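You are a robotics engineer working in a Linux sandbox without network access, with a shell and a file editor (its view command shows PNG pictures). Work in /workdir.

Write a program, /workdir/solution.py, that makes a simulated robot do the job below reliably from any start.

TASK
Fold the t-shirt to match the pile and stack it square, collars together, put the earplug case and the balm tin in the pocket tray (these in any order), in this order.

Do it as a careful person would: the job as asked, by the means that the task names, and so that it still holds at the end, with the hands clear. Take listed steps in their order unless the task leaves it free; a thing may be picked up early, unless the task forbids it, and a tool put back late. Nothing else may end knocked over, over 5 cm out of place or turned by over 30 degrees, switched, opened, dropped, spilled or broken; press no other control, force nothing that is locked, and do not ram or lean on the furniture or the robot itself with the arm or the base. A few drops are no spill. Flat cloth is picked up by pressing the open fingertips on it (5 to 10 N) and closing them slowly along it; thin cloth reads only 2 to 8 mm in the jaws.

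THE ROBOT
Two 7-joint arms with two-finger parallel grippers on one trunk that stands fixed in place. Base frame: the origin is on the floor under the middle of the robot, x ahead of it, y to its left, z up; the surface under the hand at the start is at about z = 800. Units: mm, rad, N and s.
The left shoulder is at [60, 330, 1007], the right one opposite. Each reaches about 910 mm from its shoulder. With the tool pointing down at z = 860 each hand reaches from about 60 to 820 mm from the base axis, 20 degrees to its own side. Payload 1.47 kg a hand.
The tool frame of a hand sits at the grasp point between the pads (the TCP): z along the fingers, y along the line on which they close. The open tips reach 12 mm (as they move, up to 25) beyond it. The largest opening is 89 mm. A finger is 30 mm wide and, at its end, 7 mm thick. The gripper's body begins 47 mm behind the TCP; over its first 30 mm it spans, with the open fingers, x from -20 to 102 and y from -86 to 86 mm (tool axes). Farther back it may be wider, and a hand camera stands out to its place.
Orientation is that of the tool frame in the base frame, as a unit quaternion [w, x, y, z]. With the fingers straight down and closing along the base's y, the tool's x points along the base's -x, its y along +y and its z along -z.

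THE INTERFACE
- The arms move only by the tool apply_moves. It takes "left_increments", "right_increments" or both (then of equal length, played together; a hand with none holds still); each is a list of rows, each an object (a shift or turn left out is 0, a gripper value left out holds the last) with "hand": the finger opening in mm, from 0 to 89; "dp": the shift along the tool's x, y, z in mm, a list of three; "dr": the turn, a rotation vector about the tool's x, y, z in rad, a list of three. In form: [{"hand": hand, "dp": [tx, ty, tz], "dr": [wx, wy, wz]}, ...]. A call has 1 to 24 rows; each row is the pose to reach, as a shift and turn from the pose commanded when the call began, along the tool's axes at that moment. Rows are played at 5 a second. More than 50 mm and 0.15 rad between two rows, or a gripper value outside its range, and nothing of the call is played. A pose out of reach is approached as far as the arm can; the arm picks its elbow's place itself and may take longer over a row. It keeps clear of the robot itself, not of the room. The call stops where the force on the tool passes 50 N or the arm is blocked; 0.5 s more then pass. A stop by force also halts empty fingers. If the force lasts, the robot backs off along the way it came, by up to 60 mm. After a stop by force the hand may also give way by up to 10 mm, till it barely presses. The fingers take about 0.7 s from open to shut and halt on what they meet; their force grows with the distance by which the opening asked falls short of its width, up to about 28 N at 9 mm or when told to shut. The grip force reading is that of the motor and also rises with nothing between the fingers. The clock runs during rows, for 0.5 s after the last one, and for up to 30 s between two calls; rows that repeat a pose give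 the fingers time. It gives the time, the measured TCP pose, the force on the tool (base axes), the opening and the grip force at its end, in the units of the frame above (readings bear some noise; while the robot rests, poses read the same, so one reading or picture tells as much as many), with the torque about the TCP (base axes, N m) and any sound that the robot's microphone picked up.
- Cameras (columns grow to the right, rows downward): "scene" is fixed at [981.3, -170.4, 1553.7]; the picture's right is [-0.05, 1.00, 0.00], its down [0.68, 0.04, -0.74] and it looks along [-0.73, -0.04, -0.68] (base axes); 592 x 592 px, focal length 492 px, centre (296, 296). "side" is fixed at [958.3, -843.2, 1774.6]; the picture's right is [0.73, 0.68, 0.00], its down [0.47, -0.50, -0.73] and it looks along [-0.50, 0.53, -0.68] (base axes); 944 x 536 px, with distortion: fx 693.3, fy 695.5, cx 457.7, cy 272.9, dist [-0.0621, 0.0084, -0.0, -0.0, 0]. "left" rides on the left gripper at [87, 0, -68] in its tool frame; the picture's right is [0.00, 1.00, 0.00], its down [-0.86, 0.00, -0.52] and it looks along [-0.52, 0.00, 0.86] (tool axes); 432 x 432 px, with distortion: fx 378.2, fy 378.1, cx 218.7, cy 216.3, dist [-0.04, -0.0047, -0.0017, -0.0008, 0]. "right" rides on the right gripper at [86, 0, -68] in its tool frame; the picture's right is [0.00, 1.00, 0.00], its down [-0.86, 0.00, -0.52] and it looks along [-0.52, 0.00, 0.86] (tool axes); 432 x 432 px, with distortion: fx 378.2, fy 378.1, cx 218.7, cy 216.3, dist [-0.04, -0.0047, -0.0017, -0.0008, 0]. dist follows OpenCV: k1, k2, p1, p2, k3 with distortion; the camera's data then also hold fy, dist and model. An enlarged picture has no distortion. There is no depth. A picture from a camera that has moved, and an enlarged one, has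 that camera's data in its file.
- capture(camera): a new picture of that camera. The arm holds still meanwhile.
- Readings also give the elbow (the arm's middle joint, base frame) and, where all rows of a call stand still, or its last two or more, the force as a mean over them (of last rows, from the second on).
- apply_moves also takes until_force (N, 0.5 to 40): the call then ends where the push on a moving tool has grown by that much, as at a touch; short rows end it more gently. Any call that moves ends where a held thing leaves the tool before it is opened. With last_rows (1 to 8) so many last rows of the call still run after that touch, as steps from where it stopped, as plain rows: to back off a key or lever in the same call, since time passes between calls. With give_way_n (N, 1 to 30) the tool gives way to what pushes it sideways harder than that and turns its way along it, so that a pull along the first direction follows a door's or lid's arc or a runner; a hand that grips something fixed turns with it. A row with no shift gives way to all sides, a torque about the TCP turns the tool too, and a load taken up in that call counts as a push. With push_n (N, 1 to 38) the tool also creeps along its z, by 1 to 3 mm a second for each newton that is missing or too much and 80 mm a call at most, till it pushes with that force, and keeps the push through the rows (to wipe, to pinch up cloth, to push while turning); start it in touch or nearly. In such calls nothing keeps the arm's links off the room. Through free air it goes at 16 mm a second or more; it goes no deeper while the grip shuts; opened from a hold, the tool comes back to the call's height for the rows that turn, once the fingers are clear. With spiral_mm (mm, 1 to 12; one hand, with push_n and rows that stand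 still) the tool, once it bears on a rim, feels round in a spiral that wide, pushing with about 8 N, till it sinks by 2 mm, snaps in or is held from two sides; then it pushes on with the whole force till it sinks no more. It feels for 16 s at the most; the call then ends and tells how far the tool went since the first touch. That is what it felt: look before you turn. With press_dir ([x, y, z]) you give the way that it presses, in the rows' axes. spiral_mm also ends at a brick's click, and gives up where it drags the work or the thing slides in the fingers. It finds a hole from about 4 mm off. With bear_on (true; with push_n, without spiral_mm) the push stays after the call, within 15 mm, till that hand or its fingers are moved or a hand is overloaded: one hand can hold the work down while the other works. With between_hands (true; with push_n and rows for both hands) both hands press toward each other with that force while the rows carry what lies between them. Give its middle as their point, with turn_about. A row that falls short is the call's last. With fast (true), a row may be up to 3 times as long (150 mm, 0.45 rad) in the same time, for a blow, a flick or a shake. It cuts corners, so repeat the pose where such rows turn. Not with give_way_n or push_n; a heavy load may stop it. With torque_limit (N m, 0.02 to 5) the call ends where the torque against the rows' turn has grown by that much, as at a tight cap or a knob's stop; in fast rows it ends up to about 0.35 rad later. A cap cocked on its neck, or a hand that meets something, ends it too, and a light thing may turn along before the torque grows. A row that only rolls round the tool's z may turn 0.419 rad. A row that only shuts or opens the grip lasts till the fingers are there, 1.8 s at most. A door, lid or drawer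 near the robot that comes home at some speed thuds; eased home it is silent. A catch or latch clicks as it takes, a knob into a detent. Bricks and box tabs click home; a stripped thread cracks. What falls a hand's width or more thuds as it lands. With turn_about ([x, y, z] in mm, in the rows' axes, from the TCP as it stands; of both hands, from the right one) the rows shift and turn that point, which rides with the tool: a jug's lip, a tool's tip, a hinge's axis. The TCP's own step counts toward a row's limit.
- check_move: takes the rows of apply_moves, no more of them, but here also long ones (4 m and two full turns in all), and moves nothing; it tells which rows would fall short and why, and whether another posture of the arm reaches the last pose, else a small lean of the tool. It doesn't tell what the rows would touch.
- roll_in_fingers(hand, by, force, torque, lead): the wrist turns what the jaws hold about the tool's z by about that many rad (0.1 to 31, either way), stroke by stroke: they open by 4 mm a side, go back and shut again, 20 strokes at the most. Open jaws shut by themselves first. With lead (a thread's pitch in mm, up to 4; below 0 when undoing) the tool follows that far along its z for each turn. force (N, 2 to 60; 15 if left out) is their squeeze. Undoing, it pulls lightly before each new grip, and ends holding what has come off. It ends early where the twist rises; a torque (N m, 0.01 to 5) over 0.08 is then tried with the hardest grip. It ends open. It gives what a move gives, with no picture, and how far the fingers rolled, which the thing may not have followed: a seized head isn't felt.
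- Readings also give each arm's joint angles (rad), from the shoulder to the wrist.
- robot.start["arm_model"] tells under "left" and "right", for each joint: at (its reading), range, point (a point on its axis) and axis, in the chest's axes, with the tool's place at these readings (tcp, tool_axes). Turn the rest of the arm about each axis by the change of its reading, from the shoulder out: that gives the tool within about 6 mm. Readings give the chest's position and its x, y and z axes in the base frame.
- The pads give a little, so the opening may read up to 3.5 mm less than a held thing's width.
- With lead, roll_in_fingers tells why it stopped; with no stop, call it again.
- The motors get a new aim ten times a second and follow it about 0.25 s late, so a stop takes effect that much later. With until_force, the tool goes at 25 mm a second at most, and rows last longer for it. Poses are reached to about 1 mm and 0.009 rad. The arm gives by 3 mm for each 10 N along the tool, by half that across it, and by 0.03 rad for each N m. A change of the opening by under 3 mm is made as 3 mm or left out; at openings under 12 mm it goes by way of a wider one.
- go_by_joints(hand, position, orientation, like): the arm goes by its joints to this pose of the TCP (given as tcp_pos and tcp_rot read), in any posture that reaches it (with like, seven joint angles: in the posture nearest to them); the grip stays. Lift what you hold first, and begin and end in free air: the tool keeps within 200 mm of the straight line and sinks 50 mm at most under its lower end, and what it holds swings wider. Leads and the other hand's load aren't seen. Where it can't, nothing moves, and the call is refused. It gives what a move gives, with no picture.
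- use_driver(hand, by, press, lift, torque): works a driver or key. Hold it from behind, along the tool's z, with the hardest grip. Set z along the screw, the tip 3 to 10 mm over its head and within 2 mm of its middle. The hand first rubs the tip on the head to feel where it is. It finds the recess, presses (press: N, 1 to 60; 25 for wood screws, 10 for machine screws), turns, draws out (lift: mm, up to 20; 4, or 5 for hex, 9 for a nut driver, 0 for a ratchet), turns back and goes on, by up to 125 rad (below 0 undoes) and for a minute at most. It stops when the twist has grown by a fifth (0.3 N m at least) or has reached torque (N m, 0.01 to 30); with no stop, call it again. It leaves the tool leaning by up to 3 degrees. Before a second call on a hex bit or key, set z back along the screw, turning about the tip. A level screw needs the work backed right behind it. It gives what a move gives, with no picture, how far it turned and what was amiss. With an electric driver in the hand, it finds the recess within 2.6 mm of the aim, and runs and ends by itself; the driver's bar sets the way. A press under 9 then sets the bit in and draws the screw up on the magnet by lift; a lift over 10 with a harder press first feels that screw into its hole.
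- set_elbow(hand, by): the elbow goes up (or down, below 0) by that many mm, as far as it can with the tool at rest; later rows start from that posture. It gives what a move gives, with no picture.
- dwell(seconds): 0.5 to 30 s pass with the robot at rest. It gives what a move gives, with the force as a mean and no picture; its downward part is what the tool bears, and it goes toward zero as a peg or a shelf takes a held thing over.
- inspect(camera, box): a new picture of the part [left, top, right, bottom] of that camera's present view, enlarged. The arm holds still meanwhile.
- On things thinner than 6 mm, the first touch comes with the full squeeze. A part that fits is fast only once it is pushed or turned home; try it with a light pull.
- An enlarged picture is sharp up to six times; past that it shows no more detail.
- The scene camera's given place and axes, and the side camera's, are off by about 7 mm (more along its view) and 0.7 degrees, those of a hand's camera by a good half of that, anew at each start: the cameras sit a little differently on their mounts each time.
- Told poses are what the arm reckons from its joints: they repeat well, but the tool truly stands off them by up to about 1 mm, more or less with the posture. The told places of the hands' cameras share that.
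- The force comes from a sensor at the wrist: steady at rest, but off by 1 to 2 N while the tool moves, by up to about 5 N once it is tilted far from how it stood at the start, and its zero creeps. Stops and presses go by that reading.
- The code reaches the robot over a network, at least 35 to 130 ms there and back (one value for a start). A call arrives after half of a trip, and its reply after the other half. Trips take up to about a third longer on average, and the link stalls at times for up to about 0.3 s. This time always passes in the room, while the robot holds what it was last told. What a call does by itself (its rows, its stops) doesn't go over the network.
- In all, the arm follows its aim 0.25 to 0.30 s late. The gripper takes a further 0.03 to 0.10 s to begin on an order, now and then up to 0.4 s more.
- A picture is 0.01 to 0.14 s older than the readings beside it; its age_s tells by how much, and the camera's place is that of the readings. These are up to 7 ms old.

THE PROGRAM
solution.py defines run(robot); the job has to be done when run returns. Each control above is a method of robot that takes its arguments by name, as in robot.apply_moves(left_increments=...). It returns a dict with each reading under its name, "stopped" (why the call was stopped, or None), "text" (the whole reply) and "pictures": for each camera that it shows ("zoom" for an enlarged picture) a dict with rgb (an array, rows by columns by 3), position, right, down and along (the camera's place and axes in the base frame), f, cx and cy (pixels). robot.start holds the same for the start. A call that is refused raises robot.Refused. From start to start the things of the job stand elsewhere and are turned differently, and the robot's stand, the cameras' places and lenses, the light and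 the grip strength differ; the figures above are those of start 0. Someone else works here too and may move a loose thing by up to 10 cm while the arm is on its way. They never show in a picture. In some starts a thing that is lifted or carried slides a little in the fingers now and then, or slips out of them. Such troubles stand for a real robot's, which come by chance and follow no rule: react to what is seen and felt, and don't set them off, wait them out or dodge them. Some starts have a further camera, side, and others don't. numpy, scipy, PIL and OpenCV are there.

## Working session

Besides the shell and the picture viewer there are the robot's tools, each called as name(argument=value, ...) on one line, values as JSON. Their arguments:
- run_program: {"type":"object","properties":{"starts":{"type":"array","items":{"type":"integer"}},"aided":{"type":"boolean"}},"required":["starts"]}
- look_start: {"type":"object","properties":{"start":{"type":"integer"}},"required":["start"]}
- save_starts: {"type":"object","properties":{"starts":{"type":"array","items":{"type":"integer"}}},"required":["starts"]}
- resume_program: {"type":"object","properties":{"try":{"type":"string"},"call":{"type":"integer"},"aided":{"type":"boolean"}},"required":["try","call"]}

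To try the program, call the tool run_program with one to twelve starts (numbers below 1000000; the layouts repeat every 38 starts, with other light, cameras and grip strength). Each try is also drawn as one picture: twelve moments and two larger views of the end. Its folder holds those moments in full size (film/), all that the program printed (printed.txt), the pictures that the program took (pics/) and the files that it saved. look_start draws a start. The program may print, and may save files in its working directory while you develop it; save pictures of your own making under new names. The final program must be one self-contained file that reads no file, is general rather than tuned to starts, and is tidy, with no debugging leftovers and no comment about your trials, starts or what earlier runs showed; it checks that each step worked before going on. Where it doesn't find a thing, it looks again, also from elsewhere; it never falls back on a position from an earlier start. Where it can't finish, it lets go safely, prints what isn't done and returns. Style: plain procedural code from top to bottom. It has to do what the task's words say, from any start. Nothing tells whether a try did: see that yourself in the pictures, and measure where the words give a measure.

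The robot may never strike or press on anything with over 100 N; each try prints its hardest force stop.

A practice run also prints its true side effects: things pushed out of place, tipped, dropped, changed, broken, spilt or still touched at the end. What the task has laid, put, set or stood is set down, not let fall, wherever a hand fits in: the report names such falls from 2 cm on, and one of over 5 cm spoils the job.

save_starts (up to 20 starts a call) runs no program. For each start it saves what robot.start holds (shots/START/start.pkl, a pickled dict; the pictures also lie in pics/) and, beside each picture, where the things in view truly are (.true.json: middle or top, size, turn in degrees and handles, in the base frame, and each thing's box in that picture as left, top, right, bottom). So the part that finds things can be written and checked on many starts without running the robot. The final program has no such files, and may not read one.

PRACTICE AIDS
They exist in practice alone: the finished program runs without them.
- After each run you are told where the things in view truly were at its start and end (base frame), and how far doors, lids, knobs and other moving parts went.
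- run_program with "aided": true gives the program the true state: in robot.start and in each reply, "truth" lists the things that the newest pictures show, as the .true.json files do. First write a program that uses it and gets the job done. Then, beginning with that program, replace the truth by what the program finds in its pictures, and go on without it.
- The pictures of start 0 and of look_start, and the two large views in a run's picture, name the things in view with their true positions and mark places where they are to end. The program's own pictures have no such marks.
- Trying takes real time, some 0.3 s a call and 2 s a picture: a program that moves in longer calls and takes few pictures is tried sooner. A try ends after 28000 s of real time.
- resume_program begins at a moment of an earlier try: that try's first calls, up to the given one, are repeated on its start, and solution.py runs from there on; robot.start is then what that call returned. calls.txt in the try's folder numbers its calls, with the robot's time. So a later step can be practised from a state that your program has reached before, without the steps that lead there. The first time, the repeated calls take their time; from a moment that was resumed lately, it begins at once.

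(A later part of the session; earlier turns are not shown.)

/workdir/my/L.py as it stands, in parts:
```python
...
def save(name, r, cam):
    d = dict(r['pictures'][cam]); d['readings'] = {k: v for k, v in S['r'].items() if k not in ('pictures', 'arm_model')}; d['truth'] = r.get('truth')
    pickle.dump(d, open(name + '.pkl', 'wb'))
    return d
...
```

```bash
cd /workdir; cat my/f2.py
```

```text
# ---------------------------------------------------------------- the pile

PILE_TOP = 839.0
SPINE = -183.0    # where the cross fold lies, along the pile from its middle
LEFT_REST = ([380, 300, 1120], tool(-30, 15), 89)


def T(u, v): return S['origin'] + [u, v]
def trail(motion, deg): return spin(at(way(motion + 90), 0), deg)
def holding(xy, z, R): return at(xy, z) - 18 * R[:, 2], R
def far(h, xy): return np.linalg.norm(xy - shoulder(h)[:2])


def emblem(cams, z, near, radius=130):
    rgb, cloth = plan_view(cams, z)
    r, g, b = np.moveaxis(rgb.astype(np.float32), -1, 0)
    inside = (cv2.erode((cloth == 1).astype(np.uint8), np.ones((9, 9), np.uint8)) > 0) & (np.linalg.norm(GRID - near, axis=-1) < radius)
    if not inside.any(): return None
    printed = inside & (r > 1.6 * np.median(r[inside]) + 20)
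    peak, words = printed & (b < 0.72 * r), printed & (b > 0.85 * r)
    if peak.sum() < 25 or words.sum() < 100: return None
    p, w = GRID[peak].mean(0), GRID[words]
    axis = np.linalg.eigh(np.cov(w.T))[1][:, 0]
    th = heading(axis * np.sign(axis @ (p - w.mean(0)))) + 0.5
    return on((p, th), 21, -1.5), th


def see_pile(h, near, yaw=None, z=PILE_TOP - 1, height=470):
    for offset, rise in (([-35, 0], 0), ([-35, -90], 100), ([-35, 90], 100)):
        e = emblem([look_down(near + offset, height + rise, yaw, h)], z, near, 220); t = true_pile()
        log('pile vision', e, 'err', e and t and (within(t, e[0]), round(e[1] - t[1], 1)))
        if e: return e
    raise Trouble('the pile is not in sight')


def from_drill(xy):
    u, v = xy - S['origin']
    return np.hypot(max(430 - u, 0), max(-v, 0))


def margin(pile):
    o = S['origin']
    corner = on(pile, -148, -118)
    return min(868 - far('left', corner), 845 - far('left', on(pile, 192, 150)), 0.6 * (corner[0] - 360), from_drill(on(pile, 232, 150)) - 35,
               from_drill(on(pile, 192, 185)) - 20, 350 - (on(pile, 55, 273) - o)[0],
               *[(on(pile, -186, t) - o)[0] + 15 for t in (-143, 143)], -35 - (on(pile, 40, 143) - o)[1])


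def work_place(home):
    places = [(T(u, v), th) for th in range(-6, 16, 3) for u in range(170, 320, 5) for v in range(-300, -150, 5)]
    return max(places, key=lambda p: min(margin(p), 20) - 0.2 * abs(p[1] - home[1]) - 0.35 * max(p[1], 0) + 0.01 * (S['origin'] - p[0])[1])


def survey():
    stage('survey')
    swing_to('right', [400, -520, 1150], tool(0, 10))
    swing_to('left', [380, 150, 1200], tool(-10, 25))
    tray = true_up('left', sight('tray', 'left', np.array([380.0, 60]))[1])
    for offset in ([40, 20], [0, 60], [60, -20]):
        cam = look_down(tray[0] + offset, 540, 0, 'left')
        tray = find('tray', cam) or tray
        corner = table_corner(cam, tray)
        if corner is not None: break
    else: raise Trouble("the table's corner is not in sight")
    S['origin'] = corner - [0, 252]
    versus('origin', S['origin'], np.array(DRILL[start_no() % 38]) - [480., 0])
    S['seen'] = {name: find(name, cam) or sight(name, 'left', tray[0] + [100, -30])[1] for name in THINGS}
    versus('tray', tray[0], truth('pocket tray') and truth('pocket tray')['top'])
    swing_to('left', [330, 480, 1150], tool(-40, 30))
    true_up('right', tray)
    return see_pile('right', see_pile('right', T(250, -660), height=600)[0])


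def slide(h, pile, goal, spot, push=24):
    turn, shift = goal[1] - pile[1], goal[0] - pile[0]
    detour = np.sqrt(max((9 * turn) ** 2 - shift @ shift, 0)) / 2
    side = way(heading(shift) + 90); side = side * np.sign(side @ way(-30))
    stops = [pile, ((pile[0] + goal[0]) / 2 + detour * side, pile[1] + turn / 2), goal]
    last = goal[0] - stops[1][0]; stops[2] = (goal[0] + 7 * way(heading(last)), goal[1])
    spots = [on(p, *spot) for p in stops]
    yaw = heading(spots[0] - shoulder(h)[:2])
    for pitch in range(0, 56, 3):
        poses = [(fingers_on(xy, PILE_TOP + 3, R, 89), R) for xy, R in zip(spots, [tool(yaw + p[1] - pile[1], pitch) for p in stops])]
        if max(stretch(h, *p) for p in poses) < REACH - 5: break
    carry(**{h: [(poses[0][0] + [0, 0, 110], poses[0][1], 89), poses[0]]})
    def down(): return (S[h][1].T @ [0, 0, -1]).tolist()
    play({h: [(*S[h], None)] * 5}, push_n=push, press_dir=down()); note(S['now'], True)
    sink = S[h][0][2] - poses[0][0][2]; log('sink %.0f' % sink)
    reply = play(route(24, **{h: [(p + [0, 0, sink], R) for p, R in poses[1:]]}), push_n=push, press_dir=down()); note(S['now'], True)
    move(**{h: (S[h][0] - 50 * S[h][1][:, 2] + [0, 0, 70], None)})


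def fetch(home, goal, P):
    stage('fetch')
    stop = (np.array([(goal[0][0] + home[0][0]) / 2, T(0, -335)[1]]), (goal[1] + home[1]) / 2)
    slide('right', home, stop, (-70, -10), P['push'])
    pile = see_pile('right', stop[0] + [0, 40], 0); log('slide err', within(stop, pile[0]), '%.1f' % (pile[1] - stop[1]))
    return pile


def take_heap(pile):
    stage('heap')
    c = on(pile, -60, 215)
    for _ in range(3):
        near, beside = c, np.abs(within(pile, GRID))
        heap = (plan_view([look_down(near, 470, 30)], 850)[1] == 1) & ((beside[..., 0] > 200) | (beside[..., 1] > 150)) & (np.linalg.norm(GRID - near, axis=-1) < 240)
        if not heap.any(): raise Trouble('the shirt is not in sight')
        c = GRID[heap].mean(0) - [4, 14]
        if np.linalg.norm(c - near) < 60: break
    versus('heap %d' % (heap.sum() * 4), c, tshirt('centre'))
    g = at(c, 890)
    carry(right=(at(c, 1010), tool(90), 60))
    play({'right': route(right=(g, tool(90)))['right'] + closing((g, tool(90)), 60)})
    if gap('right') < 1: raise Trouble('no heap')
    carry(ease=True, right=[(at(c, 1050), None), (at(c, 1290), tool(28)), ([430, -540, 1350], tool(28))])


def place_pile(pile, goal, P):
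    stage('place')
    for k in range(4):
        if k:
            pile = see_pile('left', goal[0] + [0, 15], heading(goal[0] - shoulder('left')[:2]), height=420)
        else:
            swing_to('left', at(pile[0] + [-90, 200], 1090), tool(-50, 30))
        log('pile off', within(goal, pile[0]), '%.1f' % (pile[1] - goal[1]), 'margin %.0f of %.0f' % (margin(pile), margin(goal)))
        if margin(pile) > min(margin(goal) - 9, 6) or k == 3: return pile
        spot = max([(s, t) for s in range(-110, -19, 15) for t in range(20, 96, 15)], key=lambda x: -np.hypot(*x) - 5 * max(far('left', on(pile, *x)) - 800, 0))
        slide('left', pile, goal, spot, 22)


def hanging_corner(cam):
    blue = cv2.morphologyEx((is_blue(cv2.blur(cam['rgb'], (3, 3))) & (unhidden(cam) > 0)).astype(np.uint8), cv2.MORPH_OPEN, np.ones((3, 3), np.uint8))
    label = cv2.connectedComponents(blue)[1]
    top = label[4][label[4] > 0]
    if len(top) < 30: return np.zeros(2)
    pixels = np.argwhere(label == np.bincount(top).argmax())[:, ::-1]
    return pixels[np.argmax(pixels @ [0.4, 1])]


def air_grab():
    stage('air')
    swing_to('left', [420, 60, 1080], tool(-80, 70), 0.5)
    M = np.array([430., -400, 1350]); g = M + [-15, 75, -390]; R = tool(-80, 87); z = R[:, 2]
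    carry(left=(g + [0, 260, 60], R, 89))
    carry(ease=True, right=(M, tool(28)))
    cams = []
    for dx in (-45, 45):
        carry(left=(g - 135 * z + [dx, 0, -15], R)); cams.append(photo('left'))
    corner, doubt = triangulate(cams, [hanging_corner(cam) for cam in cams])
    t = shirt()['own_corners'][3]; versus('cuff %.1f' % doubt, corner + [28, 5, 9], t); log('corner rel M', corner - M)
    if np.linalg.norm(corner + [28, 5, 9] - t) > 25: corner = np.array(t) - [28, 5, 9]; log('FALLBACK')
    R = tool(-80, 75); z = R[:, 2]
    g = corner + [24, 2, 22]
    play({'left': route(30, left=[(g - 80 * z, R), (g, R)])['left'] + closing((g, R), 89)})
    if gap('left') < 1: raise Trouble('air grab missed')


def second_cuff(pile, P):
    stage('layB')
    a, b, A0, A1 = (pile[0] + x for x in ((-140, -350), (190, -35), (-170, 0), (60, 250))); yaw = -20
    l = S['left'][0]
    carry(left=[(l + [0, 110, 150], None), (at(A0, 1230), tool(-80, 70)), (at((A0 + A1) / 2, 1150), tool(-80, 60)), (at(A1, 1110), tool(-80, 50))],
          right=[(None, None), (at(a, 1225), tool(yaw)), (at((a + b) / 2, 1030), tool(yaw)), (at(b, 915), tool(yaw))])
    let_go('right', opening=70, back=90)
    cam = look_down(pile[0] + [-30, -250], 450, 0)
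    pts = GRID[plan_view([cam], TABLE + 4)[1] == 1]
    pts = pts[(within(pile, pts)[:, 1] < -205) & (np.linalg.norm(pts - pile[0] - [0, -280], axis=1) < 220)]
    t = np.array(shirt()['own_corners'][2][:2]); true_pile(); log('B truth rel pile', within(pile, t))
    p = pts[np.argmax(pts @ way(-100))] if len(pts) else t
    versus('cuff2', p, t)
    if np.linalg.norm(p - t) > 45: p = t; log('FALLBACK')
    pts = GRID[plan_view([cam], TABLE + 4)[1] == 1]; pts = pts[np.linalg.norm(pts - p, axis=1) < 50]
    inward = heading(pts.mean(0) - p) if len(pts) else 60
    pinch(60, right=(p + 24 * way(inward), TABLE + 3, np.clip(inward, 20, 110), 0))


def lay_by_cuffs(pile, P):
    stage('spread')
    th, end, off = pile[1], np.clip(T(330, 0)[0] - on(pile, 0, 273)[0], 60, 130), -80
    def go(*w):
        return {h: [(at(on(pile, s, off + k * half), z), tool(th + (-90 if k > 0 else 75), pitch[k < 0])) for s, z, half, *pitch in w] for h, k in (('left', 1), ('right', -1))}
    s0 = max(end - 480, (215 - on(pile, 0, off + 300)[0]) / way(th)[0])
    first = go((s0 + 120, 1350, 280, 50, 40))
    carry(left=[(None, None)] + first['left'], right=[(S['right'][0] + [0, 0, 120], None)] + first['right'])
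    carry(20, **go((s0 + 120, 1350, 315, 50, 40)))
    play(route(6, **go((s0 + 120, 1350, 370, 50, 40))), until_force=3)
    half = np.linalg.norm(S['left'][0] - S['right'][0]) / 2 - 6
    log('half', half, 's0', s0); photo('scene')
    if half < 320: raise Trouble('cuffs too near')
    stage('lay1')
    carry(**go((s0, 1340, half, 50, 40), (s0, min(1330, PILE_TOP + 0.93 * (end - s0)), half, 50, 40), (end - 120, 965, half, 60, 15), (end, 895, half, 60, 5)))
    let_go('left', 'right')
    move(left=[(S['left'][0] + [-60, 60, 30], None), LEFT_REST], right=[(S['right'][0] + [-30, 0, 80], None), (at(on(pile, 50, -150), 1250), tool(20, 30), 89)])
    return on(pile, end, off), th


def measure_flat(pile, chord):
    cams = [look_down(on(chord, -130, 0), 640, pile[1])]
    t = shirt(); true_pile(); log('neck rel chord', within(chord, np.array(t['neck'][:2])))
    e = emblem(cams, PILE_TOP + 3, on(chord, -30, 0), 170)
    low, high = plan_view(cams, TABLE + 3)[1], plan_view(cams, PILE_TOP)[1]
    R = edge(low, on(chord, -190, 0), pile[1] - 90, (-70, 70), 120, 330)
    L = edge(high, on(chord, -190, 0), pile[1] + 90, (-70, 70), 120, 330)
    th = (R[1] + L[1]) / 2
    middle = (on((R[0], th), within((R[0], th), chord[0])[0], within((R[0], th), L[0])[1] / 2), th)
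    fold = np.nanmedian(rim(low, middle[0], th, np.linspace(-150, -80, 8), -80, 150))
    log('flat R', within(chord, R[0]), '%.1f' % (R[1] + 90 - pile[1]), 'L', within(chord, L[0]), '%.1f' % (L[1] - 90 - pile[1]), 'fold %.0f' % fold,
        'emblem', e and (within(middle, e[0]), round(e[1] - pile[1], 1)))
    spine = (on(e, SPINE - 5, 0) if e else on(middle, fold - 195, 0), th + 180)
    l, r = meet(L, spine), meet(R, spine)
    inset = max(33, within(pile, l)[1] - 126)
    return l - inset * way(th + 90), r + inset * way(th + 90), th, 238 - inset


def cross_fold(pile, l, r, th, half, P):
    stage('lay2')
    pinch(60, left=(l, PILE_TOP + 3, th - 90, 15), right=(r, TABLE + 3, th - 90, 0))
    def go(*w):
        return {h: [holding(on(pose, s, k * half), z, trail(pose[1] + 180, tilt) @ tool(pose[1] - 90, 15 * (k > 0))) for pose, s, z, half, tilt in w]
                for h, k in (('left', 1), ('right', -1))}
    here = ((l + r) / 2, th); flat = np.linalg.norm(l - r) / 2; true_place = pile; pile = (on(pile, 0, -60), pile[1])
    carry(ease=True, **go((here, 0, 920, flat + 3, 0), (here, 40, 1120, half - 4, 0), (pile, SPINE + 330, 1235, half - 4, 0)))
    play(route(3, **go((pile, SPINE + 330, 1235, half + 20, 0))), until_force=2)
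    taut = np.linalg.norm(S['left'][0] + 18 * S['left'][1][:, 2] - S['right'][0] - 18 * S['right'][1][:, 2]) / 2; log('flat half %.0f meant %.0f taut half %.0f' % (flat, half, taut))
    half = taut - 6
    t = P['tilt']
    carry(**go((pile, SPINE + 372, 1225, half, 0), (pile, SPINE + 350, 1182, half, 0), (pile, SPINE + 200, 1032, half, t / 2), (pile, SPINE + 60, 905, half, t), (pile, SPINE + 2, 852, half, t)))
    let_go('left', 'right')
    clear_view(true_place)
    return on(pile, SPINE, 0)


def clear_view(pile):
    move(left=[(S['left'][0] + [20, 20, 70], None), ([400, 160, 1080], tool(-60, 20), 89)], right=[(S['right'][0] + [0, 0, 70], None), (at(on(pile, 60, -100), 1150), None)])
    swing_to('right', at(on(pile, -30, -40), 1230), tool(0, 30))


def measure_top(pile, z, height=560):
    cam = look_down(on(pile, -30, 0), height, 0)
    t = shirt(); true_pile(); log('rel pile', [within(pile, np.array(c[:2])) for c in t['own_corners'] + [t['neck']]], 'corners', [within(pile, np.array(c[:2])) for c in t.get('corners', [])])
    e = emblem([cam], z, pile[0], 150)
    log('TOP emblem', e and (within(pile, e[0]), round(e[1] - pile[1], 1)))
    return e


def side_folds(pile, e, spine, P):
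    stage('jfold')
    back = within(e, spine)[0]; top = 180 - back
    s = {'left': back + 24, 'right': back + P['far'] + 360 - max(top, 350)}
    log('top %.0f' % top, 'far %.0f' % (s['right'] - back))
    yaw = {'left': P['yawL'], 'right': 0}
    pinch(P['open'], P['press'], P['out'], **{h: (on(e, s[h], P['W']), PILE_TOP + 5, e[1] + yaw[h], (-8 if P['yawL'] else 8) * (h == 'left')) for h in HANDS})
    turn = spin([0, 0, 1], pile[1] - e[1]); R = {h: turn @ S[h][1] for h in HANDS}
    s = {h: s[h] - (back + 180) / 2 + k * P['taut'] for h, k in (('left', -1), ('right', 1))}
    def go(*w):
        return {h: [holding(on(pile, s[h], t), PILE_TOP + g, trail(pile[1] + 90, tilt[h == 'right']) @ R[h]) for t, g, *tilt in w] for h in HANDS}
    t0 = within(pile, on(e, 0, P['W']))[1]
    L, V = P['tiltL'], P['away']
    carry(30, True, **go((t0, 70, 25, 0), (t0, 300, L, V / 2)))
    for G, high in P['lays']:
        t1 = min(high - G, 112)
        carry(40, True, **go((t1, high, L, V)))
        t = shirt('scene'); log('HANG', [np.r_[within(pile, np.array(c[:2])), c[2] - PILE_TOP] for c in t['own_corners']], 'gaps', gap('left'), gap('right'))
        carry(P['speed'], True, **go((t1, G + t1, L, V), (-118, G - 118, L, V), (-118, 262, L, V), (-25, 168, 45, V / 2), (P['last'] - 55, 72, 40, 0), (P['last'], 25, 35, P['tiltR'])))
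        if (G, high) == P['lays'][-1]: break
        carry(40, True, **go((-110, 300, L, V)))
    let_go('left', 'right', opening=35)
    clear_view(pile)
    top = measure_top(pile, PILE_TOP + 14, 480)
    move(right=(at(on(pile, -40, -300), 1000), tool(pile[1] + 80, 40), 89)); photo('right')
    return top


def shove(pile, goal, most=260):
    ds, dt = within(pile, goal[0]); turn = wrap(goal[1] - pile[1])
    share = min(1, most / np.hypot(ds, dt))
    normal, depth, span = (-90, 143, 125) if -dt > ds else (0, 186, 85)
    slant = np.clip(wrap(heading([ds, dt]) - normal), -20, 20); length = share * (np.array([ds, dt]) @ way(normal + slant))
    arm = 200 ** 2 * np.radians(turn * share) / length
    across = np.clip(-arm - depth * np.tan(np.radians(slant)), -span, span)
    turn = np.degrees((-across - depth * np.tan(np.radians(slant))) * length / 200 ** 2)
    start = (pile[0], pile[1] + normal); end = (pile[0] + length * way(start[1] + slant), start[1] + turn)
    def fingers(across): return [on(start, -depth - s, across + t) for s in (0, 20, 42) for t in (-52, -44, 44, 52)]
    across += max(range(-40, 41, 5), key=lambda d: min(room(fingers(across + d), S['seen']), 6) - abs(d) / 100)
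    log('shove', 'len %.0f slant %.0f turn %.1f across %.0f room %.0f' % (length, slant, turn, across, room(fingers(across), S['seen'])))
    def pose(frame, back, z):
        R = tool(frame[1] + 180, -10)
        return fingers_on(on(frame, -depth - 15 - back, across), z, R, 89), R
    p, R = pose(start, 20, TABLE + 3)
    swing_to('right', p + [0, 0, 170], R)
    carry(right=[(p + [0, 0, 90], R, 89), (p + [0, 0, 42], R)])
    if play(route(10, right=(p, R)), until_force=5)['stopped']: log('LANDED', S['right'][0] - p)
    carry(8, right=pose(start, -4, TABLE + 3))
    carry(22, right=pose(end, 0, TABLE + 3))
    move(right=[pose(end, 14, TABLE + 8), pose(end, 20, TABLE + 150)])
    return end[0], end[1] - normal


def push_home(pile, home, top):
    stage('home')
    move(left=LEFT_REST)
    offset = (within(top, pile[0]), pile[1] - top[1]) if top else None
    for k in range(5):
        ds, dt = within(pile, home[0])
        if max(ds, -dt) < 9: break
        d = home[0] - pile[0]
        goal = (home[0] + ([-4, 25] if -dt > 120 else [0, 0]), home[1])
        guess = shove(pile, goal)
        e = emblem([look_down(on(guess, -30, 0), 480)], PILE_TOP + 14, guess[0], 200); t = true_pile()
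        pile = (on(e, *offset[0]), e[1] + offset[1]) if e and offset else t or guess
        log('shove err', within(guess, pile[0]), '%.1f' % (pile[1] - guess[1]), 'home off', pile[0] - home[0], '%.1f' % (pile[1] - home[1]), 'vs truth', t and within(t, pile[0]))
    shirt()
    move(right=(at(pile[0] + [-40, 260], 960), tool(-80, 55), 89)); photo('right')
    move(right=([400, -520, 1150], tool(0, 10)))


BASE = dict(end=130, push=36, tilt=15, open=60, press=8, W=147, far=265, last=130, yawL=0, taut=2, tiltR=4, tiltL=62, away=-40, out=0.9, speed=30, lays=((465, 565),), home=False)
VAR = {76: dict(far=250), 77: dict(far=280), 78: dict(open=75), 81: dict(press=12), 82: dict(lays=((465, 500),)), 84: dict(far=280, press=12, open=75),
       85: dict(taut=6, far=250, lays=((450, 565),)), 86: dict(far=290, press=12), 87: dict(lays=((480, 565),), open=75, far=250), 103: dict(home=True), 80: dict(far=280, open=75, lays=((450, 500),)), 83: dict(taut=6, press=12, speed=20)}
def run(robot):
    begin(robot); k = start_no(); P = {**BASE, **VAR.get(k, {})}; log(k, P)
    try:
        home = survey()
        goal = work_place(home); log('home', home[0] - S['origin'], '%.1f' % home[1], 'goal', goal[0] - S['origin'], goal[1], 'margin %.0f' % margin(goal))
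        pile = fetch(home, goal, P)
        take_heap(pile)
        pile = place_pile(pile, goal, P)
        air_grab()
        second_cuff(pile, P)
        chord = lay_by_cuffs(pile, P)
        spine = cross_fold(pile, *measure_flat(pile, chord), P)
        e = measure_top(pile, PILE_TOP + 4, 620) or (on(pile, 0, -60), pile[1])
        try: top = side_folds(pile, e, spine, P)
        except Trouble as e:
            log('TROUBLE', e); let_go('left', 'right'); clear_view(pile); top = measure_top(pile, PILE_TOP + 14)
        if not P['home']: raise SystemExit
        try: push_home(pile, home, top)
        except Trouble as e:
            log('TROUBLE', e); move(right=[(S['right'][0] + [0, 0, 150], None), ([400, -520, 1150], tool(0, 10))])
        put_away('tin'); put_away('case')
    except (Trouble, robot.Refused) as e:
        log('TROUBLE', e); photo('scene'); photo('left'); photo('right')
    except Exception:
        import traceback; log(traceback.format_exc())
    raise SystemExit
```

```bash
cd /workdir; cat my/dev.py my/things.py
```

```text
import os, pickle, time
np.set_printoptions(precision=0, suppress=True, linewidth=200)
DRILL = {0:(737,-40),1:(737,-90),2:(687,-40),3:(787,10),4:(787,-40),5:(787,10),6:(737,-140),7:(787,-90),8:(837,-190),9:(837,-40),10:(737,-190),11:(787,-190),12:(687,-40),13:(837,-190),14:(737,10),15:(837,-40),16:(787,-40),17:(737,-90),18:(787,-190),19:(787,-190),20:(737,-90),21:(737,-40),22:(837,-190),23:(687,-40),24:(787,-140),25:(787,-140),26:(787,-40),27:(687,10),28:(787,-140),29:(737,-140),30:(837,-90),31:(687,-40),32:(737,-140),33:(787,-40),34:(737,-140),35:(787,-40),36:(787,-140),37:(787,-190)}
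D = {'n': 0, 't0': time.time(), 'calls': 0}
def start_no(): return int(os.getcwd().split('start')[-1])
def log(*a):
    with open('log.txt', 'a') as f: print('[%.0f %.1f]' % (time.time() - D['t0'], S['now']['time'] if 'now' in S else 0), *a, file=f)
def trace(r):
    extra = [l.strip()[:160] for l in r['text'].split('\n') if 'reach' in l or 'sound' in l or 'short' in l]
    log('   ', *['%s%s F%s g%.1f' % (h[0], np.array(r[h + '_tcp_pos']), np.array(r[h + '_force']), r[h + '_finger_gap']) for h in HANDS], r['stopped'] or '', *extra)
def keep(r, key, name):
    cam = {k: (np.asarray(v, float) if k in ('position', 'right', 'down', 'along') else v) for k, v in r['pictures'][key].items()}
    cam['cx'], cam['cy'] = np.array([cam['cx'], cam['cy']]) + S.get('skew', {}).get(name, 0)
    D['n'] += 1; D['truth'] = r.get('truth')
    d = dict(cam, truth=r.get('truth'), readings={k: v for k, v in S['now'].items() if k not in ('pictures', 'arm_model')})
    pickle.dump(d, open('p%02d_%s_%s.pkl' % (D['n'], D.get('tag', ''), name), 'wb'))
    return cam
def photo(camera): return keep(S['robot'].capture(camera=camera), camera, camera)
def zoom(camera, box): return keep(S['robot'].inspect(camera=camera, box=[int(b) for b in box]), 'zoom', 'z' + camera)
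def truth(name='blue crew t-shirt'):
    for t in D.get('truth') or []:
        if t['name'] == name: return t
def shirt(cam=None):
    if cam: photo(cam)
    for c in ('scene', 'left', 'right'):
        if truth() is None: photo(c)
    t = truth(); log('truth', {k: t[k] for k in ('centre', 'own_corners', 'neck', 'lies_open', 'top_z')}); return t
def stage(tag): D['tag'] = tag; log('=====', tag)
def begin(robot):
    S['skew'] = {}
    S['robot'] = robot; note(robot.start, True); load_arms(robot.start); D['truth'] = robot.start.get('truth')
def true_pile():
    t = sorted([(x['centre'][2], x['centre'][:2], x['yaw']) for x in D['truth'] or [] if 'folded' in x['name']])
    if t: log('SLABS', [(np.array(a[1]) - S['origin'], wrap(a[2] + 90)) for a in t])
    return (np.array(t[-1][1]), wrap(t[-1][2] + 90)) if t and t[-1][0] > 822 else None
def versus(name, value, true):
    log('VS', name, value, 'err', None if true is None or value is None else np.array(value) - np.array(true)[:len(value)])
def tshirt(key):
    t = truth()
    return None if t is None else np.array(t[key])

# ---------------------------------------------------------------- the small things and the table

THINGS = {        # range of hue, least saturation, height of the top, length, width
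    'tray': ((32, 56), 0.6, 825, 130, 100),
    'case': ((8, 31), 0.65, 818, 50, 36),
    'tin': ((85, 160), 0.22, 819, 46, 46)}


def find(name, cam):
    """A thing's middle and the heading of its long side, or None."""
    (low, high), least, z, length, width = THINGS[name]
    hue, saturation, value = np.moveaxis(cv2.cvtColor(cv2.GaussianBlur(plan_view([cam], z)[0], (3, 3), 0), cv2.COLOR_RGB2HSV), -1, 0)
    mask = ((hue >= low / 2) & (hue <= high / 2) & (saturation > 255 * least) & (value > 25)).astype(np.uint8)
    mask = cv2.morphologyEx(cv2.morphologyEx(mask, cv2.MORPH_OPEN, cv2.getStructuringElement(cv2.MORPH_CROSS, (3, 3))), cv2.MORPH_CLOSE, np.ones((5, 5), np.uint8))
    best, found = 20, None
    for outline in cv2.findContours(mask, cv2.RETR_EXTERNAL, cv2.CHAIN_APPROX_NONE)[0]:
        middle, (a, b), angle = cv2.minAreaRect(GRID[outline[:, 0, 1], outline[:, 0, 0]].astype(np.float32))
        misfit = max(abs(max(a, b) - length), abs(min(a, b) - width))
        if misfit < best and cv2.contourArea(outline) * CELL ** 2 > 0.6 * a * b:
            best, found = misfit, (np.array(middle), angle + 90 * (b > a))
    return found


def table_corner(cam, tray):
    """The table's near left corner: where the brightness first drops, going outward from the tray."""
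    rgb = plan_view([cam], TABLE)[0]
    gray = np.where(rgb.any(-1) & np.any(np.abs(within(tray, GRID)) > [76, 61], axis=-1), rgb.mean(-1), np.nan)
    corner, steps = tray[0].copy(), np.arange(50, 300, CELL)
    for axis, outward, span in ((1, 90, (-220, 30)), (0, 180, (0, 170))):
        across = np.arange(*span, 4.0)
        seen = sample(gray, corner + across[:, None, None] * way(outward + 90) + steps[None, :, None] * way(outward))
        drop = np.ma.median(np.ma.masked_invalid(1 - seen[:, 4:] / seen[:, :-4]), axis=0).filled(0)
        if drop.max() < 0.14:
            return None
        first = np.argmax(drop > 0.14)
        corner[axis] += way(outward)[axis] * steps[first + 2 + np.argmax(drop[first:first + 4])]
    return corner


def sight(name, h, near):
    """Look for a thing from above where it should be, then from places around."""
    for offset, height in (([0, 0], 430), ([0, 0], 580), ([70, -120], 580), ([0, 120], 580), ([150, 0], 580)):
        cam = look_down(near + offset, height, None, h)
        pose = find(name, cam)
        if pose:
            return cam, pose
    raise Trouble('the %s is not in sight' % name)


def true_up(h, tray):
    """Measure how a hand's camera sits askew, by looking at the tray from two sides."""
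    for _ in range(2):
        places, slopes = [], []
        for side in (50, -50):
            cam = look_down(tray[0], 400, heading(tray[0] - shoulder(h)[:2]) + side, h)
            tray = find('tray', cam) or sight('tray', h, tray[0])[1]
            pixel = project(cam, at(tray[0], 825))
            places.append(tray[0])
            slopes.append(np.array([ground(cam, pixel + step, 825) - tray[0] for step in np.eye(2)]).T)
        skew = np.linalg.solve(slopes[0] - slopes[1], places[0] - places[1])
        log('skew', h, skew.round(1).tolist(), 'tray', tray[0] - slopes[1] @ skew)
        if np.linalg.norm(skew) < 16:
            S['skew'][h] = skew
            return tray[0] - slopes[1] @ skew, tray[1]
    return tray


def room(points, things):
    """How far the points stay from the things."""
    return min([np.linalg.norm(np.maximum(np.abs(within(pose, np.array(points))) - np.array(THINGS[name][3:]) / 2, 0), axis=-1).min()
                for name, pose in things.items()] + [100])


def in_tray(name, seen):
    return np.all(np.abs(within(seen['tray'], seen[name][0])) < np.array([62, 47]) - THINGS[name][4] / 2 + 6)


def grasp_for(name, seen):
    """The yaw and the width at which the fingers have the most room around a thing."""
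    (xy, angle), (length, width) = seen[name], THINGS[name][3:]
    others = {other: pose for other, pose in seen.items() if other != name}
    if name == 'tin':
        choices = [(yaw, width) for yaw in range(-135, 30, 15)]
    else:
        choices = [((angle + 150) % 180 - 150, width), ((angle + 240) % 180 - 150, length)]

    def merit(choice):
        fingers = [on((xy, choice[0]), s, t * (choice[1] / 2 + 14)) for s in (-15, 0, 15) for t in (-1, 1)]
        return min(room(fingers, others), 9) - abs(choice[0] + 90) / 100
    return max(choices, key=merit)


def set_down(xy, R, floor):
    """Lower what the left hand holds; True if it came to rest at the floor's height."""
    carry(25, left=(at(xy, 864), R))
    reply = play(route(5, left=(at(xy, floor + 19), R)), until_force=3)
    return S['left'][0][2] < floor + 39 or 'force' not in str(reply['stopped'])


def put_away(name):
    """Bring a thing into the tray with the left hand."""
    stage('put' + name)
    for _ in range(6):
        cam = look_down((S['seen'][name][0] + S['seen']['tray'][0]) / 2, 400, -80, 'left')
        seen = S['seen'] = {other: find(other, cam) or sight(other, 'left', pose[0])[1] for other, pose in S['seen'].items()}
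        log('seen', seen, [(t['name'], t.get('centre', t.get('top'))) for t in D['truth'] or [] if 'shirt' not in t['name']])
        if in_tray(name, seen):
            return
        yaw, width = grasp_for(name, seen)
        xy, R = seen[name][0], tool(yaw)
        carry(left=(at(xy, 900), R, width + 18))
        now = find(name, photo('left'))
        log('hover', now and now[0] - xy)
        if not now or np.linalg.norm(now[0] - xy) > 9:
            continue
        xy = (xy + now[0]) / 2
        carry(left=(at(xy, 858), R))
        if play(route(8, left=(at(xy, 827), R)), until_force=6)['stopped'] and S['left'][0][2] > 834:
            carry(left=(at(xy, 900), R))
            continue
        play({'left': [(*S['left'], width - 9)] * 3})
        tray = (seen['tray'][0], (seen['tray'][1] + 180) % 180 - 180)
        other = 'tin' if name == 'case' else 'case'
        end = -np.sign(within(tray, seen[other][0])[0]) if in_tray(other, seen) else np.sign(within(tray, xy)[0] - within(tray, seen[other][0])[0])
        try:
            if abs(gap('left') - width) < 7:
                carry(20, left=(at(xy, 864), R))
                if not set_down(on(tray, 29 * end, 0), tool(tray[1]), 804):
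                    carry(20, left=(at(S['left'][0], 868), None))
                    set_down(xy, R, TABLE)
        except Trouble as e:
            log('slip', e)
        play({'left': [(*S['left'], width + 14)] * 3})
        carry(left=(at(S['left'][0], 930), None))
    raise Trouble('the %s did not get into the tray' % name)
```

```bash
cd /workdir; cat runs/018_start76/log.txt | cut -c1-220 | head -60; cat my/pk.py; ls runs/018_start78 | head -50
```

```text
[0 0.0] 76 {'end': 130, 'push': 36, 'tilt': 15, 'open': 60, 'press': 8, 'W': 147, 'far': 250, 'last': 130, 'yawL': 0, 'taut': 2, 'tiltR': 4, 'tiltL': 62, 'away': -40, 'out': 0.9, 'speed': 30, 'lays': ((465, 565),), 'home
[0 0.0] ===== survey
[14 8.4]     l[ 350.   85. 1127.] F[-0.  0.  0.] g88.7 r[ 400. -520. 1150.] F[-0. -1. -0.] g88.7 
[19 10.6]     l[ 317.   89. 1097.] F[ 1. -0. -1.] g88.7 r[ 400. -520. 1150.] F[-0.  0.  0.] g88.7 
[24 14.0]     l[ 354.  136. 1097.] F[-1.  0.  1.] g88.7 r[ 400. -520. 1150.] F[-1. -0. -0.] g88.7 
[26 14.0] skew left [0.3, 0.5] tray [356.  97.]
[31 17.3]     l[ 356.  117. 1237.] F[ 0.  0. -1.] g88.7 r[ 400. -520. 1150.] F[ 0. -0. -0.] g88.7 
[32 17.3] VS origin [263. -34.] err [6. 6.]
[33 17.3] VS tray [357.  98.] err [2. 3.]
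[46 25.3]     l[ 330.  480. 1150.] F[-0.  0. -0.] g88.7 r[ 367.   58. 1096.] F[-0. -0. -0.] g88.7 
[53 29.5]     l[ 330.  480. 1150.] F[-0.  0.  0.] g88.7 r[ 315.   95. 1095.] F[ 0. -1. -1.] g88.7 
[60 32.1] skew right [-1.0, -2.4] tray [356.  97.]
[67 36.5]     l[ 330.  480. 1150.] F[-0.  0. -0.] g88.7 r[ 449. -668. 1298.] F[ 1. -1. -0.] g88.7 
[77 39.5] pile vision (array([ 510., -734.]), np.float64(7.048626188499899)) err None
[79 41.0]     l[ 330.  480. 1150.] F[-0.  0. -0.] g88.7 r[ 446. -706. 1167.] F[ 0. -0. -0.] g88.7 
[80 41.0] SLABS [(array([ 252., -704.]), 4.0), (array([ 247., -703.]), 6.0)]
[80 41.0] pile vision (array([ 511., -736.]), np.float64(7.053167156920941)) err (array([1., 1.]), np.float64(1.1))
[81 41.0] home [ 248. -702.] 7.1 goal [ 275. -285.] 3 margin 22
[81 41.0] ===== fetch
[85 44.4]     l[ 330.  480. 1150.] F[-0.  0.  0.] g88.7 r[ 442. -754.  853.] F[ 0. -0.  0.] g88.7 
[99 46.0]     l[ 329.  481. 1150.] F[-0.  0.  0.] g88.7 r[ 442. -754.  846.] F[-12.  11.  33.] g89.3 
[99 46.0] sink -8
[115 47.1]     l[ 330.  481. 1150.] F[0. 0. 0.] g88.7 r[ 445. -738.  848.] F[-1.  4.  6.] g89.6 stopped in row 3 (right hand): the force on the tool passed its limit at 50 N (the readings are from after the stop); the co
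[138 48.5]     l[ 330.  480. 1150.] F[-0.  0.  0.] g88.7 r[ 444. -739.  966.] F[-0. -0.  0.] g88.7 
[144 51.4]     l[ 330.  480. 1150.] F[-0. -0. -0.] g88.7 r[ 451. -330. 1164.] F[-0. -1. -1.] g88.7 
[147 51.4] pile vision None err None
[149 52.8]     l[ 330.  480. 1150.] F[-0. -0. -0.] g88.7 r[ 451. -420. 1263.] F[-0. -1. -1.] g88.7 
[151 52.8] pile vision None err None
[154 54.5]     l[ 330.  480. 1150.] F[-0.  0.  0.] g88.7 r[ 452. -240. 1263.] F[-0. -0. -0.] g88.7 
[156 54.5] pile vision None err None
[156 54.5] TROUBLE the pile is not in sight
# pk.py out cols glob-tag run... : plan views in the true pile's frame with the pile's outline
import sys,glob,pickle,os,re
exec(open('/workdir/my/core.py').read())
from PIL import Image
out,cols,pat,z=sys.argv[1],int(sys.argv[2]),sys.argv[3],float(sys.argv[4]); W=float(os.environ.get('W',200)); ims=[]
for run in sys.argv[5:]:
    fs=sorted(glob.glob(f'{run}/{pat}.pkl')); allf=sorted(glob.glob(f'{run}/p*.pkl'))
    if not fs: continue
    f=fs[int(os.environ.get('I',0))]; pile=None
    for g in allf:
        if g>f and pile and 'home' in g: break
        t=sorted([(x['centre'][2],x['centre'][:2],x['yaw']) for x in pickle.load(open(g,'rb'))['truth'] or [] if 'folded' in x['name']])
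        if t and t[-1][0]>822: pile=(np.array(t[-1][1]),wrap(t[-1][2]+90))
        if g>=f and 'home' in f: break
    c=pickle.load(open(f,'rb')); res=float(os.environ.get('RES',1.05))
    s,t=np.meshgrid(np.arange(240,-240,-res),np.arange(W,-W,-res),indexing='ij')
    G=pile[0]+s[...,None]*way(pile[1])+t[...,None]*way(pile[1]+90)
    im=cv2.remap(c['rgb'],project(c,np.dstack([G,np.full_like(s,z)])).astype(np.float32),None,cv2.INTER_CUBIC)
    im=np.clip(255*(im/max(np.percentile(im,97),1))**0.8,0,255).astype(np.uint8)
    P=lambda s,t:(int((W-t)/res),int((240-s)/res))
    for a in (-1,1):
        for b in (-1,1):
            cv2.line(im,P(186*a,143*b),P(156*a,143*b),(255,0,0),1); cv2.line(im,P(186*a,143*b),P(186*a,113*b),(255,0,0),1)
        cv2.line(im,P(15,143*a),P(-15,143*a),(255,0,0),1); cv2.line(im,P(186*a,15),P(186*a,-15),(255,0,0),1)
    cv2.putText(im,run.split('start')[1],(3,15),0,0.6,(255,255,0),2); ims.append(im)
while len(ims)%cols: ims.append(ims[0]*0)
Image.fromarray(np.vstack([np.hstack(ims[i:i+cols]) for i in range(0,len(ims),cols)])).save(out)
calls.txt
film
film.png
log.txt
p01_survey_left.pkl
p02_survey_left.pkl
p03_survey_left.pkl
p04_survey_left.pkl
p05_survey_right.pkl
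p06_survey_right.pkl
p07_survey_right.pkl
p08_survey_right.pkl
p09_fetch_right.pkl
p10_heap_right.pkl
p11_place_left.pkl
p12_air_left.pkl
p13_air_left.pkl
p14_layB_right.pkl
p15_spread_scene.pkl
p16_lay1_right.pkl
p17_lay2_right.pkl
p18_jfold_scene.pkl
p19_jfold_right.pkl
p20_jfold_right.pkl
pics
printed.txt
solution.py
```

```bash
cd /workdir; cat > my/ob.py <<'E'
import sys,glob,pickle,numpy as np,cv2
from PIL import Image
out,cols,pat,idx=sys.argv[1],int(sys.argv[2]),sys.argv[3],int(sys.argv[4]); ims=[]
for run in sys.argv[5:]:
    fs=sorted(glob.glob(f'{run}/{pat}.pkl'))
    if len(fs)<=idx or not fs: continue
    im=pickle.load(open(fs[idx],'rb'))['rgb']
    im=np.clip(255*(im/max(np.percentile(im,97),1))**0.8,0,255).astype(np.uint8)
    im=cv2.resize(im,(432,432)) if im.shape[0]!=432 else im
    cv2.putText(im,run.split('start')[1],(3,15),0,0.6,(255,255,0),2); ims.append(im)
while len(ims)%cols: ims.append(ims[0]*0)
Image.fromarray(np.vstack([np.hstack(ims[i:i+cols]) for i in range(0,len(ims),cols)])).save(out)
E
python3 my/ob.py my/v.png 3 'p*_jfold_right' 1 runs/018_start{78,84,77,80,81,103}; python3 my/pk.py my/v2.png 3 'p*_jfold_right' 850 runs/018_start{78,84,77,80,81,103}
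```

```text
(no output)
```

View /workdir/my/v.png

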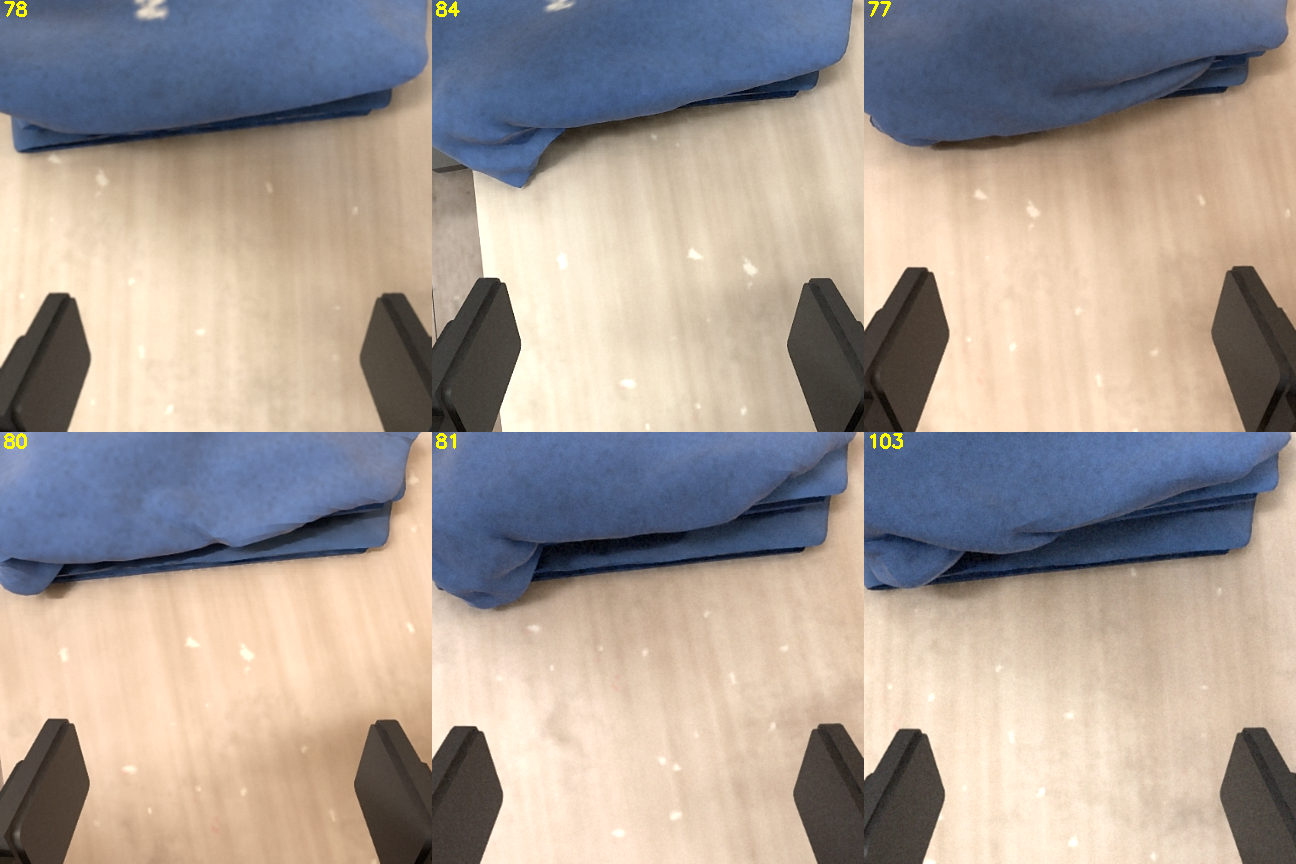

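View /workdir/my/v2.png

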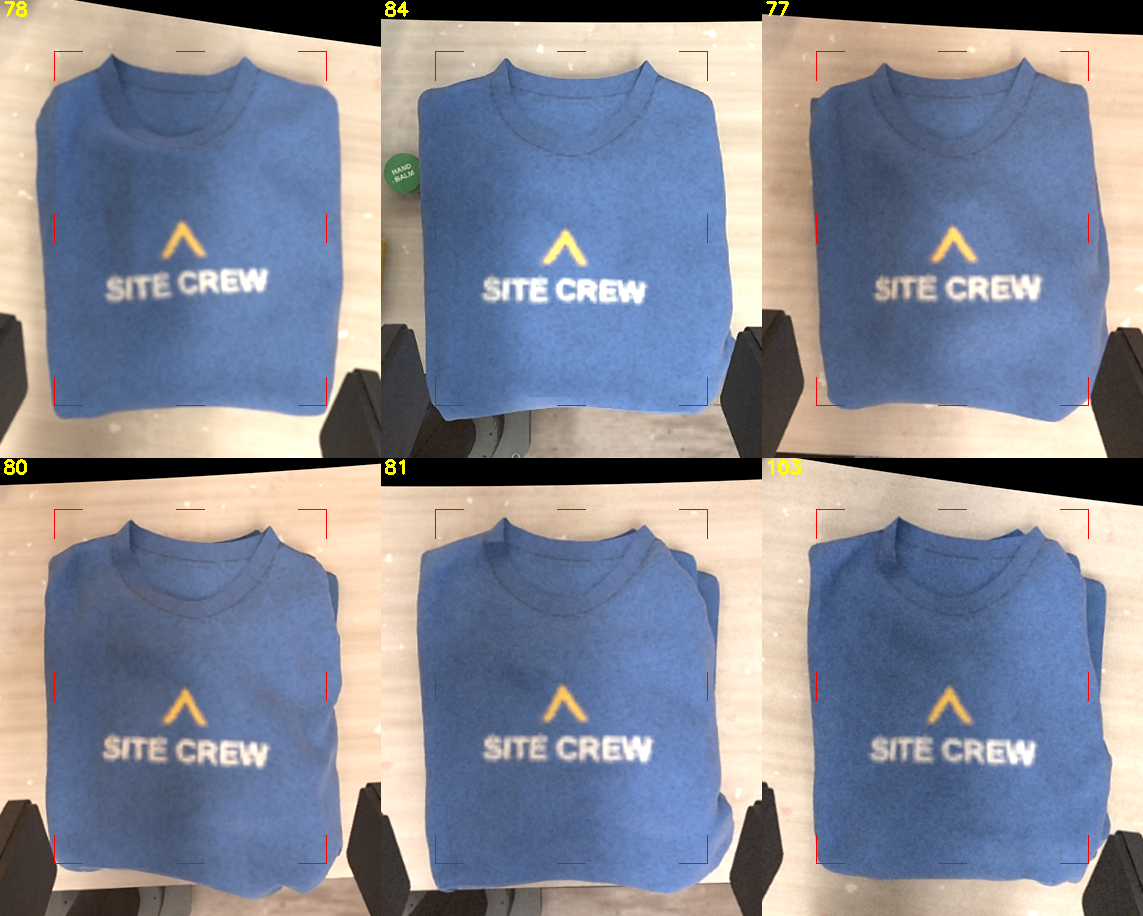

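```bash
cd /workdir; python3 - <<'E'
import pickle,glob
for k in (78,84,103):
    f=sorted(glob.glob(f'runs/018_start{k}/p*_jfold_right.pkl'))[0]
    c=pickle.load(open(f,'rb'))
    for t in c['truth']:
        if 'shirt' in t['name']: print(k,t)
E
sed -n '/jfold/,$p' runs/018_start78/log.txt | cut -c1-260
```

```text
78 {'name': 'blue crew t-shirt', 'centre': [495.0, -304.0, 851.0], 'corners': [[690.0, -416.0, 847.0], [626.0, -121.0, 845.0], [306.0, -193.0, 852.0], [359.0, -455.0, 883.0]], 'top_z': 888.0, 'own_corners': [[587.0, -228.0, 851.0], [630.0, -357.0, 843.0], [564.0, -278.0, 840.0], [565.0, -313.0, 845.0]], 'lies_open': 0.33, 'neck': [685.0, -260.0, 841.0]}
78 {'name': 'folded crew t-shirt', 'centre': [520.0, -297.0, 829.0], 'size': [286.0, 372.0, 20.0], 'yaw': -81.0, 'tilt': 0, 'foot_top_z': [820.0, 839.0]}
78 {'name': 'folded crew t-shirt', 'centre': [522.0, -308.0, 809.0], 'size': [286.0, 372.0, 20.0], 'yaw': -83.0, 'tilt': 0, 'foot_top_z': [796.0, 822.0]}
84 {'name': 'blue crew t-shirt', 'centre': [501.0, -360.0, 849.0], 'corners': [[666.0, -501.0, 851.0], [671.0, -189.0, 846.0], [344.0, -209.0, 858.0], [337.0, -499.0, 831.0]], 'top_z': 873.0, 'own_corners': [[615.0, -312.0, 841.0], [600.0, -425.0, 841.0], [535.0, -372.0, 840.0], [572.0, -356.0, 845.0]], 'lies_open': 0.34, 'neck': [693.0, -358.0, 841.0]}
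84 {'name': 'folded crew t-shirt', 'centre': [531.0, -353.0, 829.0], 'size': [286.0, 372.0, 20.0], 'yaw': -90.0, 'tilt': 0, 'foot_top_z': [820.0, 839.0]}
84 {'name': 'folded crew t-shirt', 'centre': [537.0, -362.0, 809.0], 'size': [286.0, 372.0, 20.0], 'yaw': -93.0, 'tilt': 0, 'foot_top_z': [796.0, 822.0]}
103 {'name': 'blue crew t-shirt', 'centre': [488.0, -299.0, 855.0], 'corners': [[709.0, -347.0, 841.0], [648.0, -120.0, 862.0], [329.0, -167.0, 859.0], [381.0, -466.0, 830.0]], 'top_z': 899.0, 'own_corners': [[582.0, -253.0, 846.0], [572.0, -295.0, 843.0], [549.0, -281.0, 840.0], [575.0, -310.0, 847.0]], 'lies_open': 0.31, 'neck': [685.0, -273.0, 841.0]}
103 {'name': 'folded crew t-shirt', 'centre': [524.0, -282.0, 829.0], 'size': [286.0, 372.0, 20.0], 'yaw': -82.0, 'tilt': 0, 'foot_top_z': [820.0, 839.0]}
103 {'name': 'folded crew t-shirt', 'centre': [521.0, -306.0, 809.0], 'size': [286.0, 372.0, 20.0], 'yaw': -85.0, 'tilt': 0, 'foot_top_z': [796.0, 822.0]}
[2066 163.9] ===== jfold
[2066 163.9] top 364 far 261
[2066 163.9] pinch right [ 587. -207.] 844.0 yaw 8 pitch 0
[2069 165.8] pinch left [ 352. -242.] 844.0 yaw 8 pitch 8
[2089 171.4]     l[ 349. -242.  885.] F[ 0. -0.  0.] g74.8 r[ 587. -208.  884.] F[0. 0. 0.] g74.8 
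[2116 173.1]     l[ 349. -242.  863.] F[ 1. -0.  1.] g74.8 r[ 586. -208.  862.] F[0. 0. 2.] g74.8 
[2116 173.1] missing {'right': np.float64(5.7), 'left': np.float64(7.4)}
[2130 173.8]     l[ 349. -242.  862.] F[0. 0. 3.] g75.1 r[ 586. -208.  862.] F[-1. -0.  5.] g75.1 
[2130 173.8] missing {'right': np.float64(3.3), 'left': np.float64(4.9)}
[2195 176.4]     l[ 348. -242.  869.] F[0. 1. 7.] g4.8 r[ 587. -209.  869.] F[ 1. -1.  6.] g8.8 
[2287 180.4]     l[ 343. -230. 1147.] F[-0.  3.  2.] g4.8 r[ 588. -212. 1156.] F[-1.  0. -0.] g8.2 
[2340 183.1]     l[ 342. -210. 1413.] F[2. 4. 2.] g4.8 r[ 586. -197. 1419.] F[-4. -0. -0.] g7.5 
[2342 183.1] truth {'centre': [488.0, -204.0, 1243.0], 'own_corners': [[593.0, -163.0, 1330.0], [598.0, -159.0, 1050.0], [557.0, -190.0, 934.0], [547.0, -150.0, 1242.0]], 'neck': [686.0, -180.0, 1293.0], 'lies_open': 0.08, 'top_z': 1431.0}
[2342 183.1] HANG [array([ 95., 122., 491.]), array([100., 125., 211.]), array([ 55., 101.,  95.]), array([ 51., 142., 403.])] gaps 4.8 7.5
[2452 189.3]     l[ 356. -299.  982.] F[-1.  2.  2.] g4.8 r[ 599. -274.  986.] F[-1.  0. -0.] g7.5 
[2514 192.3]     l[ 335. -187.  878.] F[0. 1. 2.] g4.8 r[ 577. -155.  882.] F[-0. -1.  1.] g7.1 
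[2544 194.8]     l[ 319. -149.  958.] F[-1.  1.  2.] g34.7 r[ 577. -152.  974.] F[-0.  0.  0.] g35.4 
[2550 198.5]     l[ 400.  161. 1080.] F[-0.  1.  1.] g88.4 r[ 597. -387. 1150.] F[0. 0. 0.] g35.4 
[2554 201.9]     l[ 400.  161. 1080.] F[-0.  0.  1.] g88.4 r[ 451. -304. 1177.] F[-0.  0.  1.] g88.4 
[2556 201.9] truth {'centre': [495.0, -304.0, 851.0], 'own_corners': [[587.0, -228.0, 851.0], [630.0, -357.0, 843.0], [564.0, -278.0, 840.0], [565.0, -313.0, 845.0]], 'neck': [685.0, -260.0, 841.0], 'lies_open': 0.33, 'top_z': 888.0}
[2556 201.9] SLABS [(array([ 312., -273.]), 7.0), (array([ 310., -262.]), 9.0)]
[2556 201.9] rel pile [array([78., 59.]), array([ 98., -76.]), array([47., 13.]), array([ 42., -21.]), array([169.,  11.])] corners [array([ 148., -144.]), array([134., 158.]), array([-193.,  140.]), array([-185., -127.])]
[2556 201.9] TOP emblem (array([ 8., 10.]), np.float64(3.6))
[2560 205.0]     l[ 400.  161. 1080.] F[-0.  1.  1.] g88.4 r[ 532. -601. 1000.] F[-0.  1.  1.] g88.4 
```

```bash
cd /workdir; python3 my/pk.py my/v2.png 3 'p*_lay2_right' 843 runs/018_start{78,84,77,80,81,103} ; W=420 RES=2.0 python3 my/pk.py my/v2.png 3 'p*_lay2_right' 843 runs/018_start{78,84,77,80,81,103,83,86,82}
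```

```text
(no output)
```

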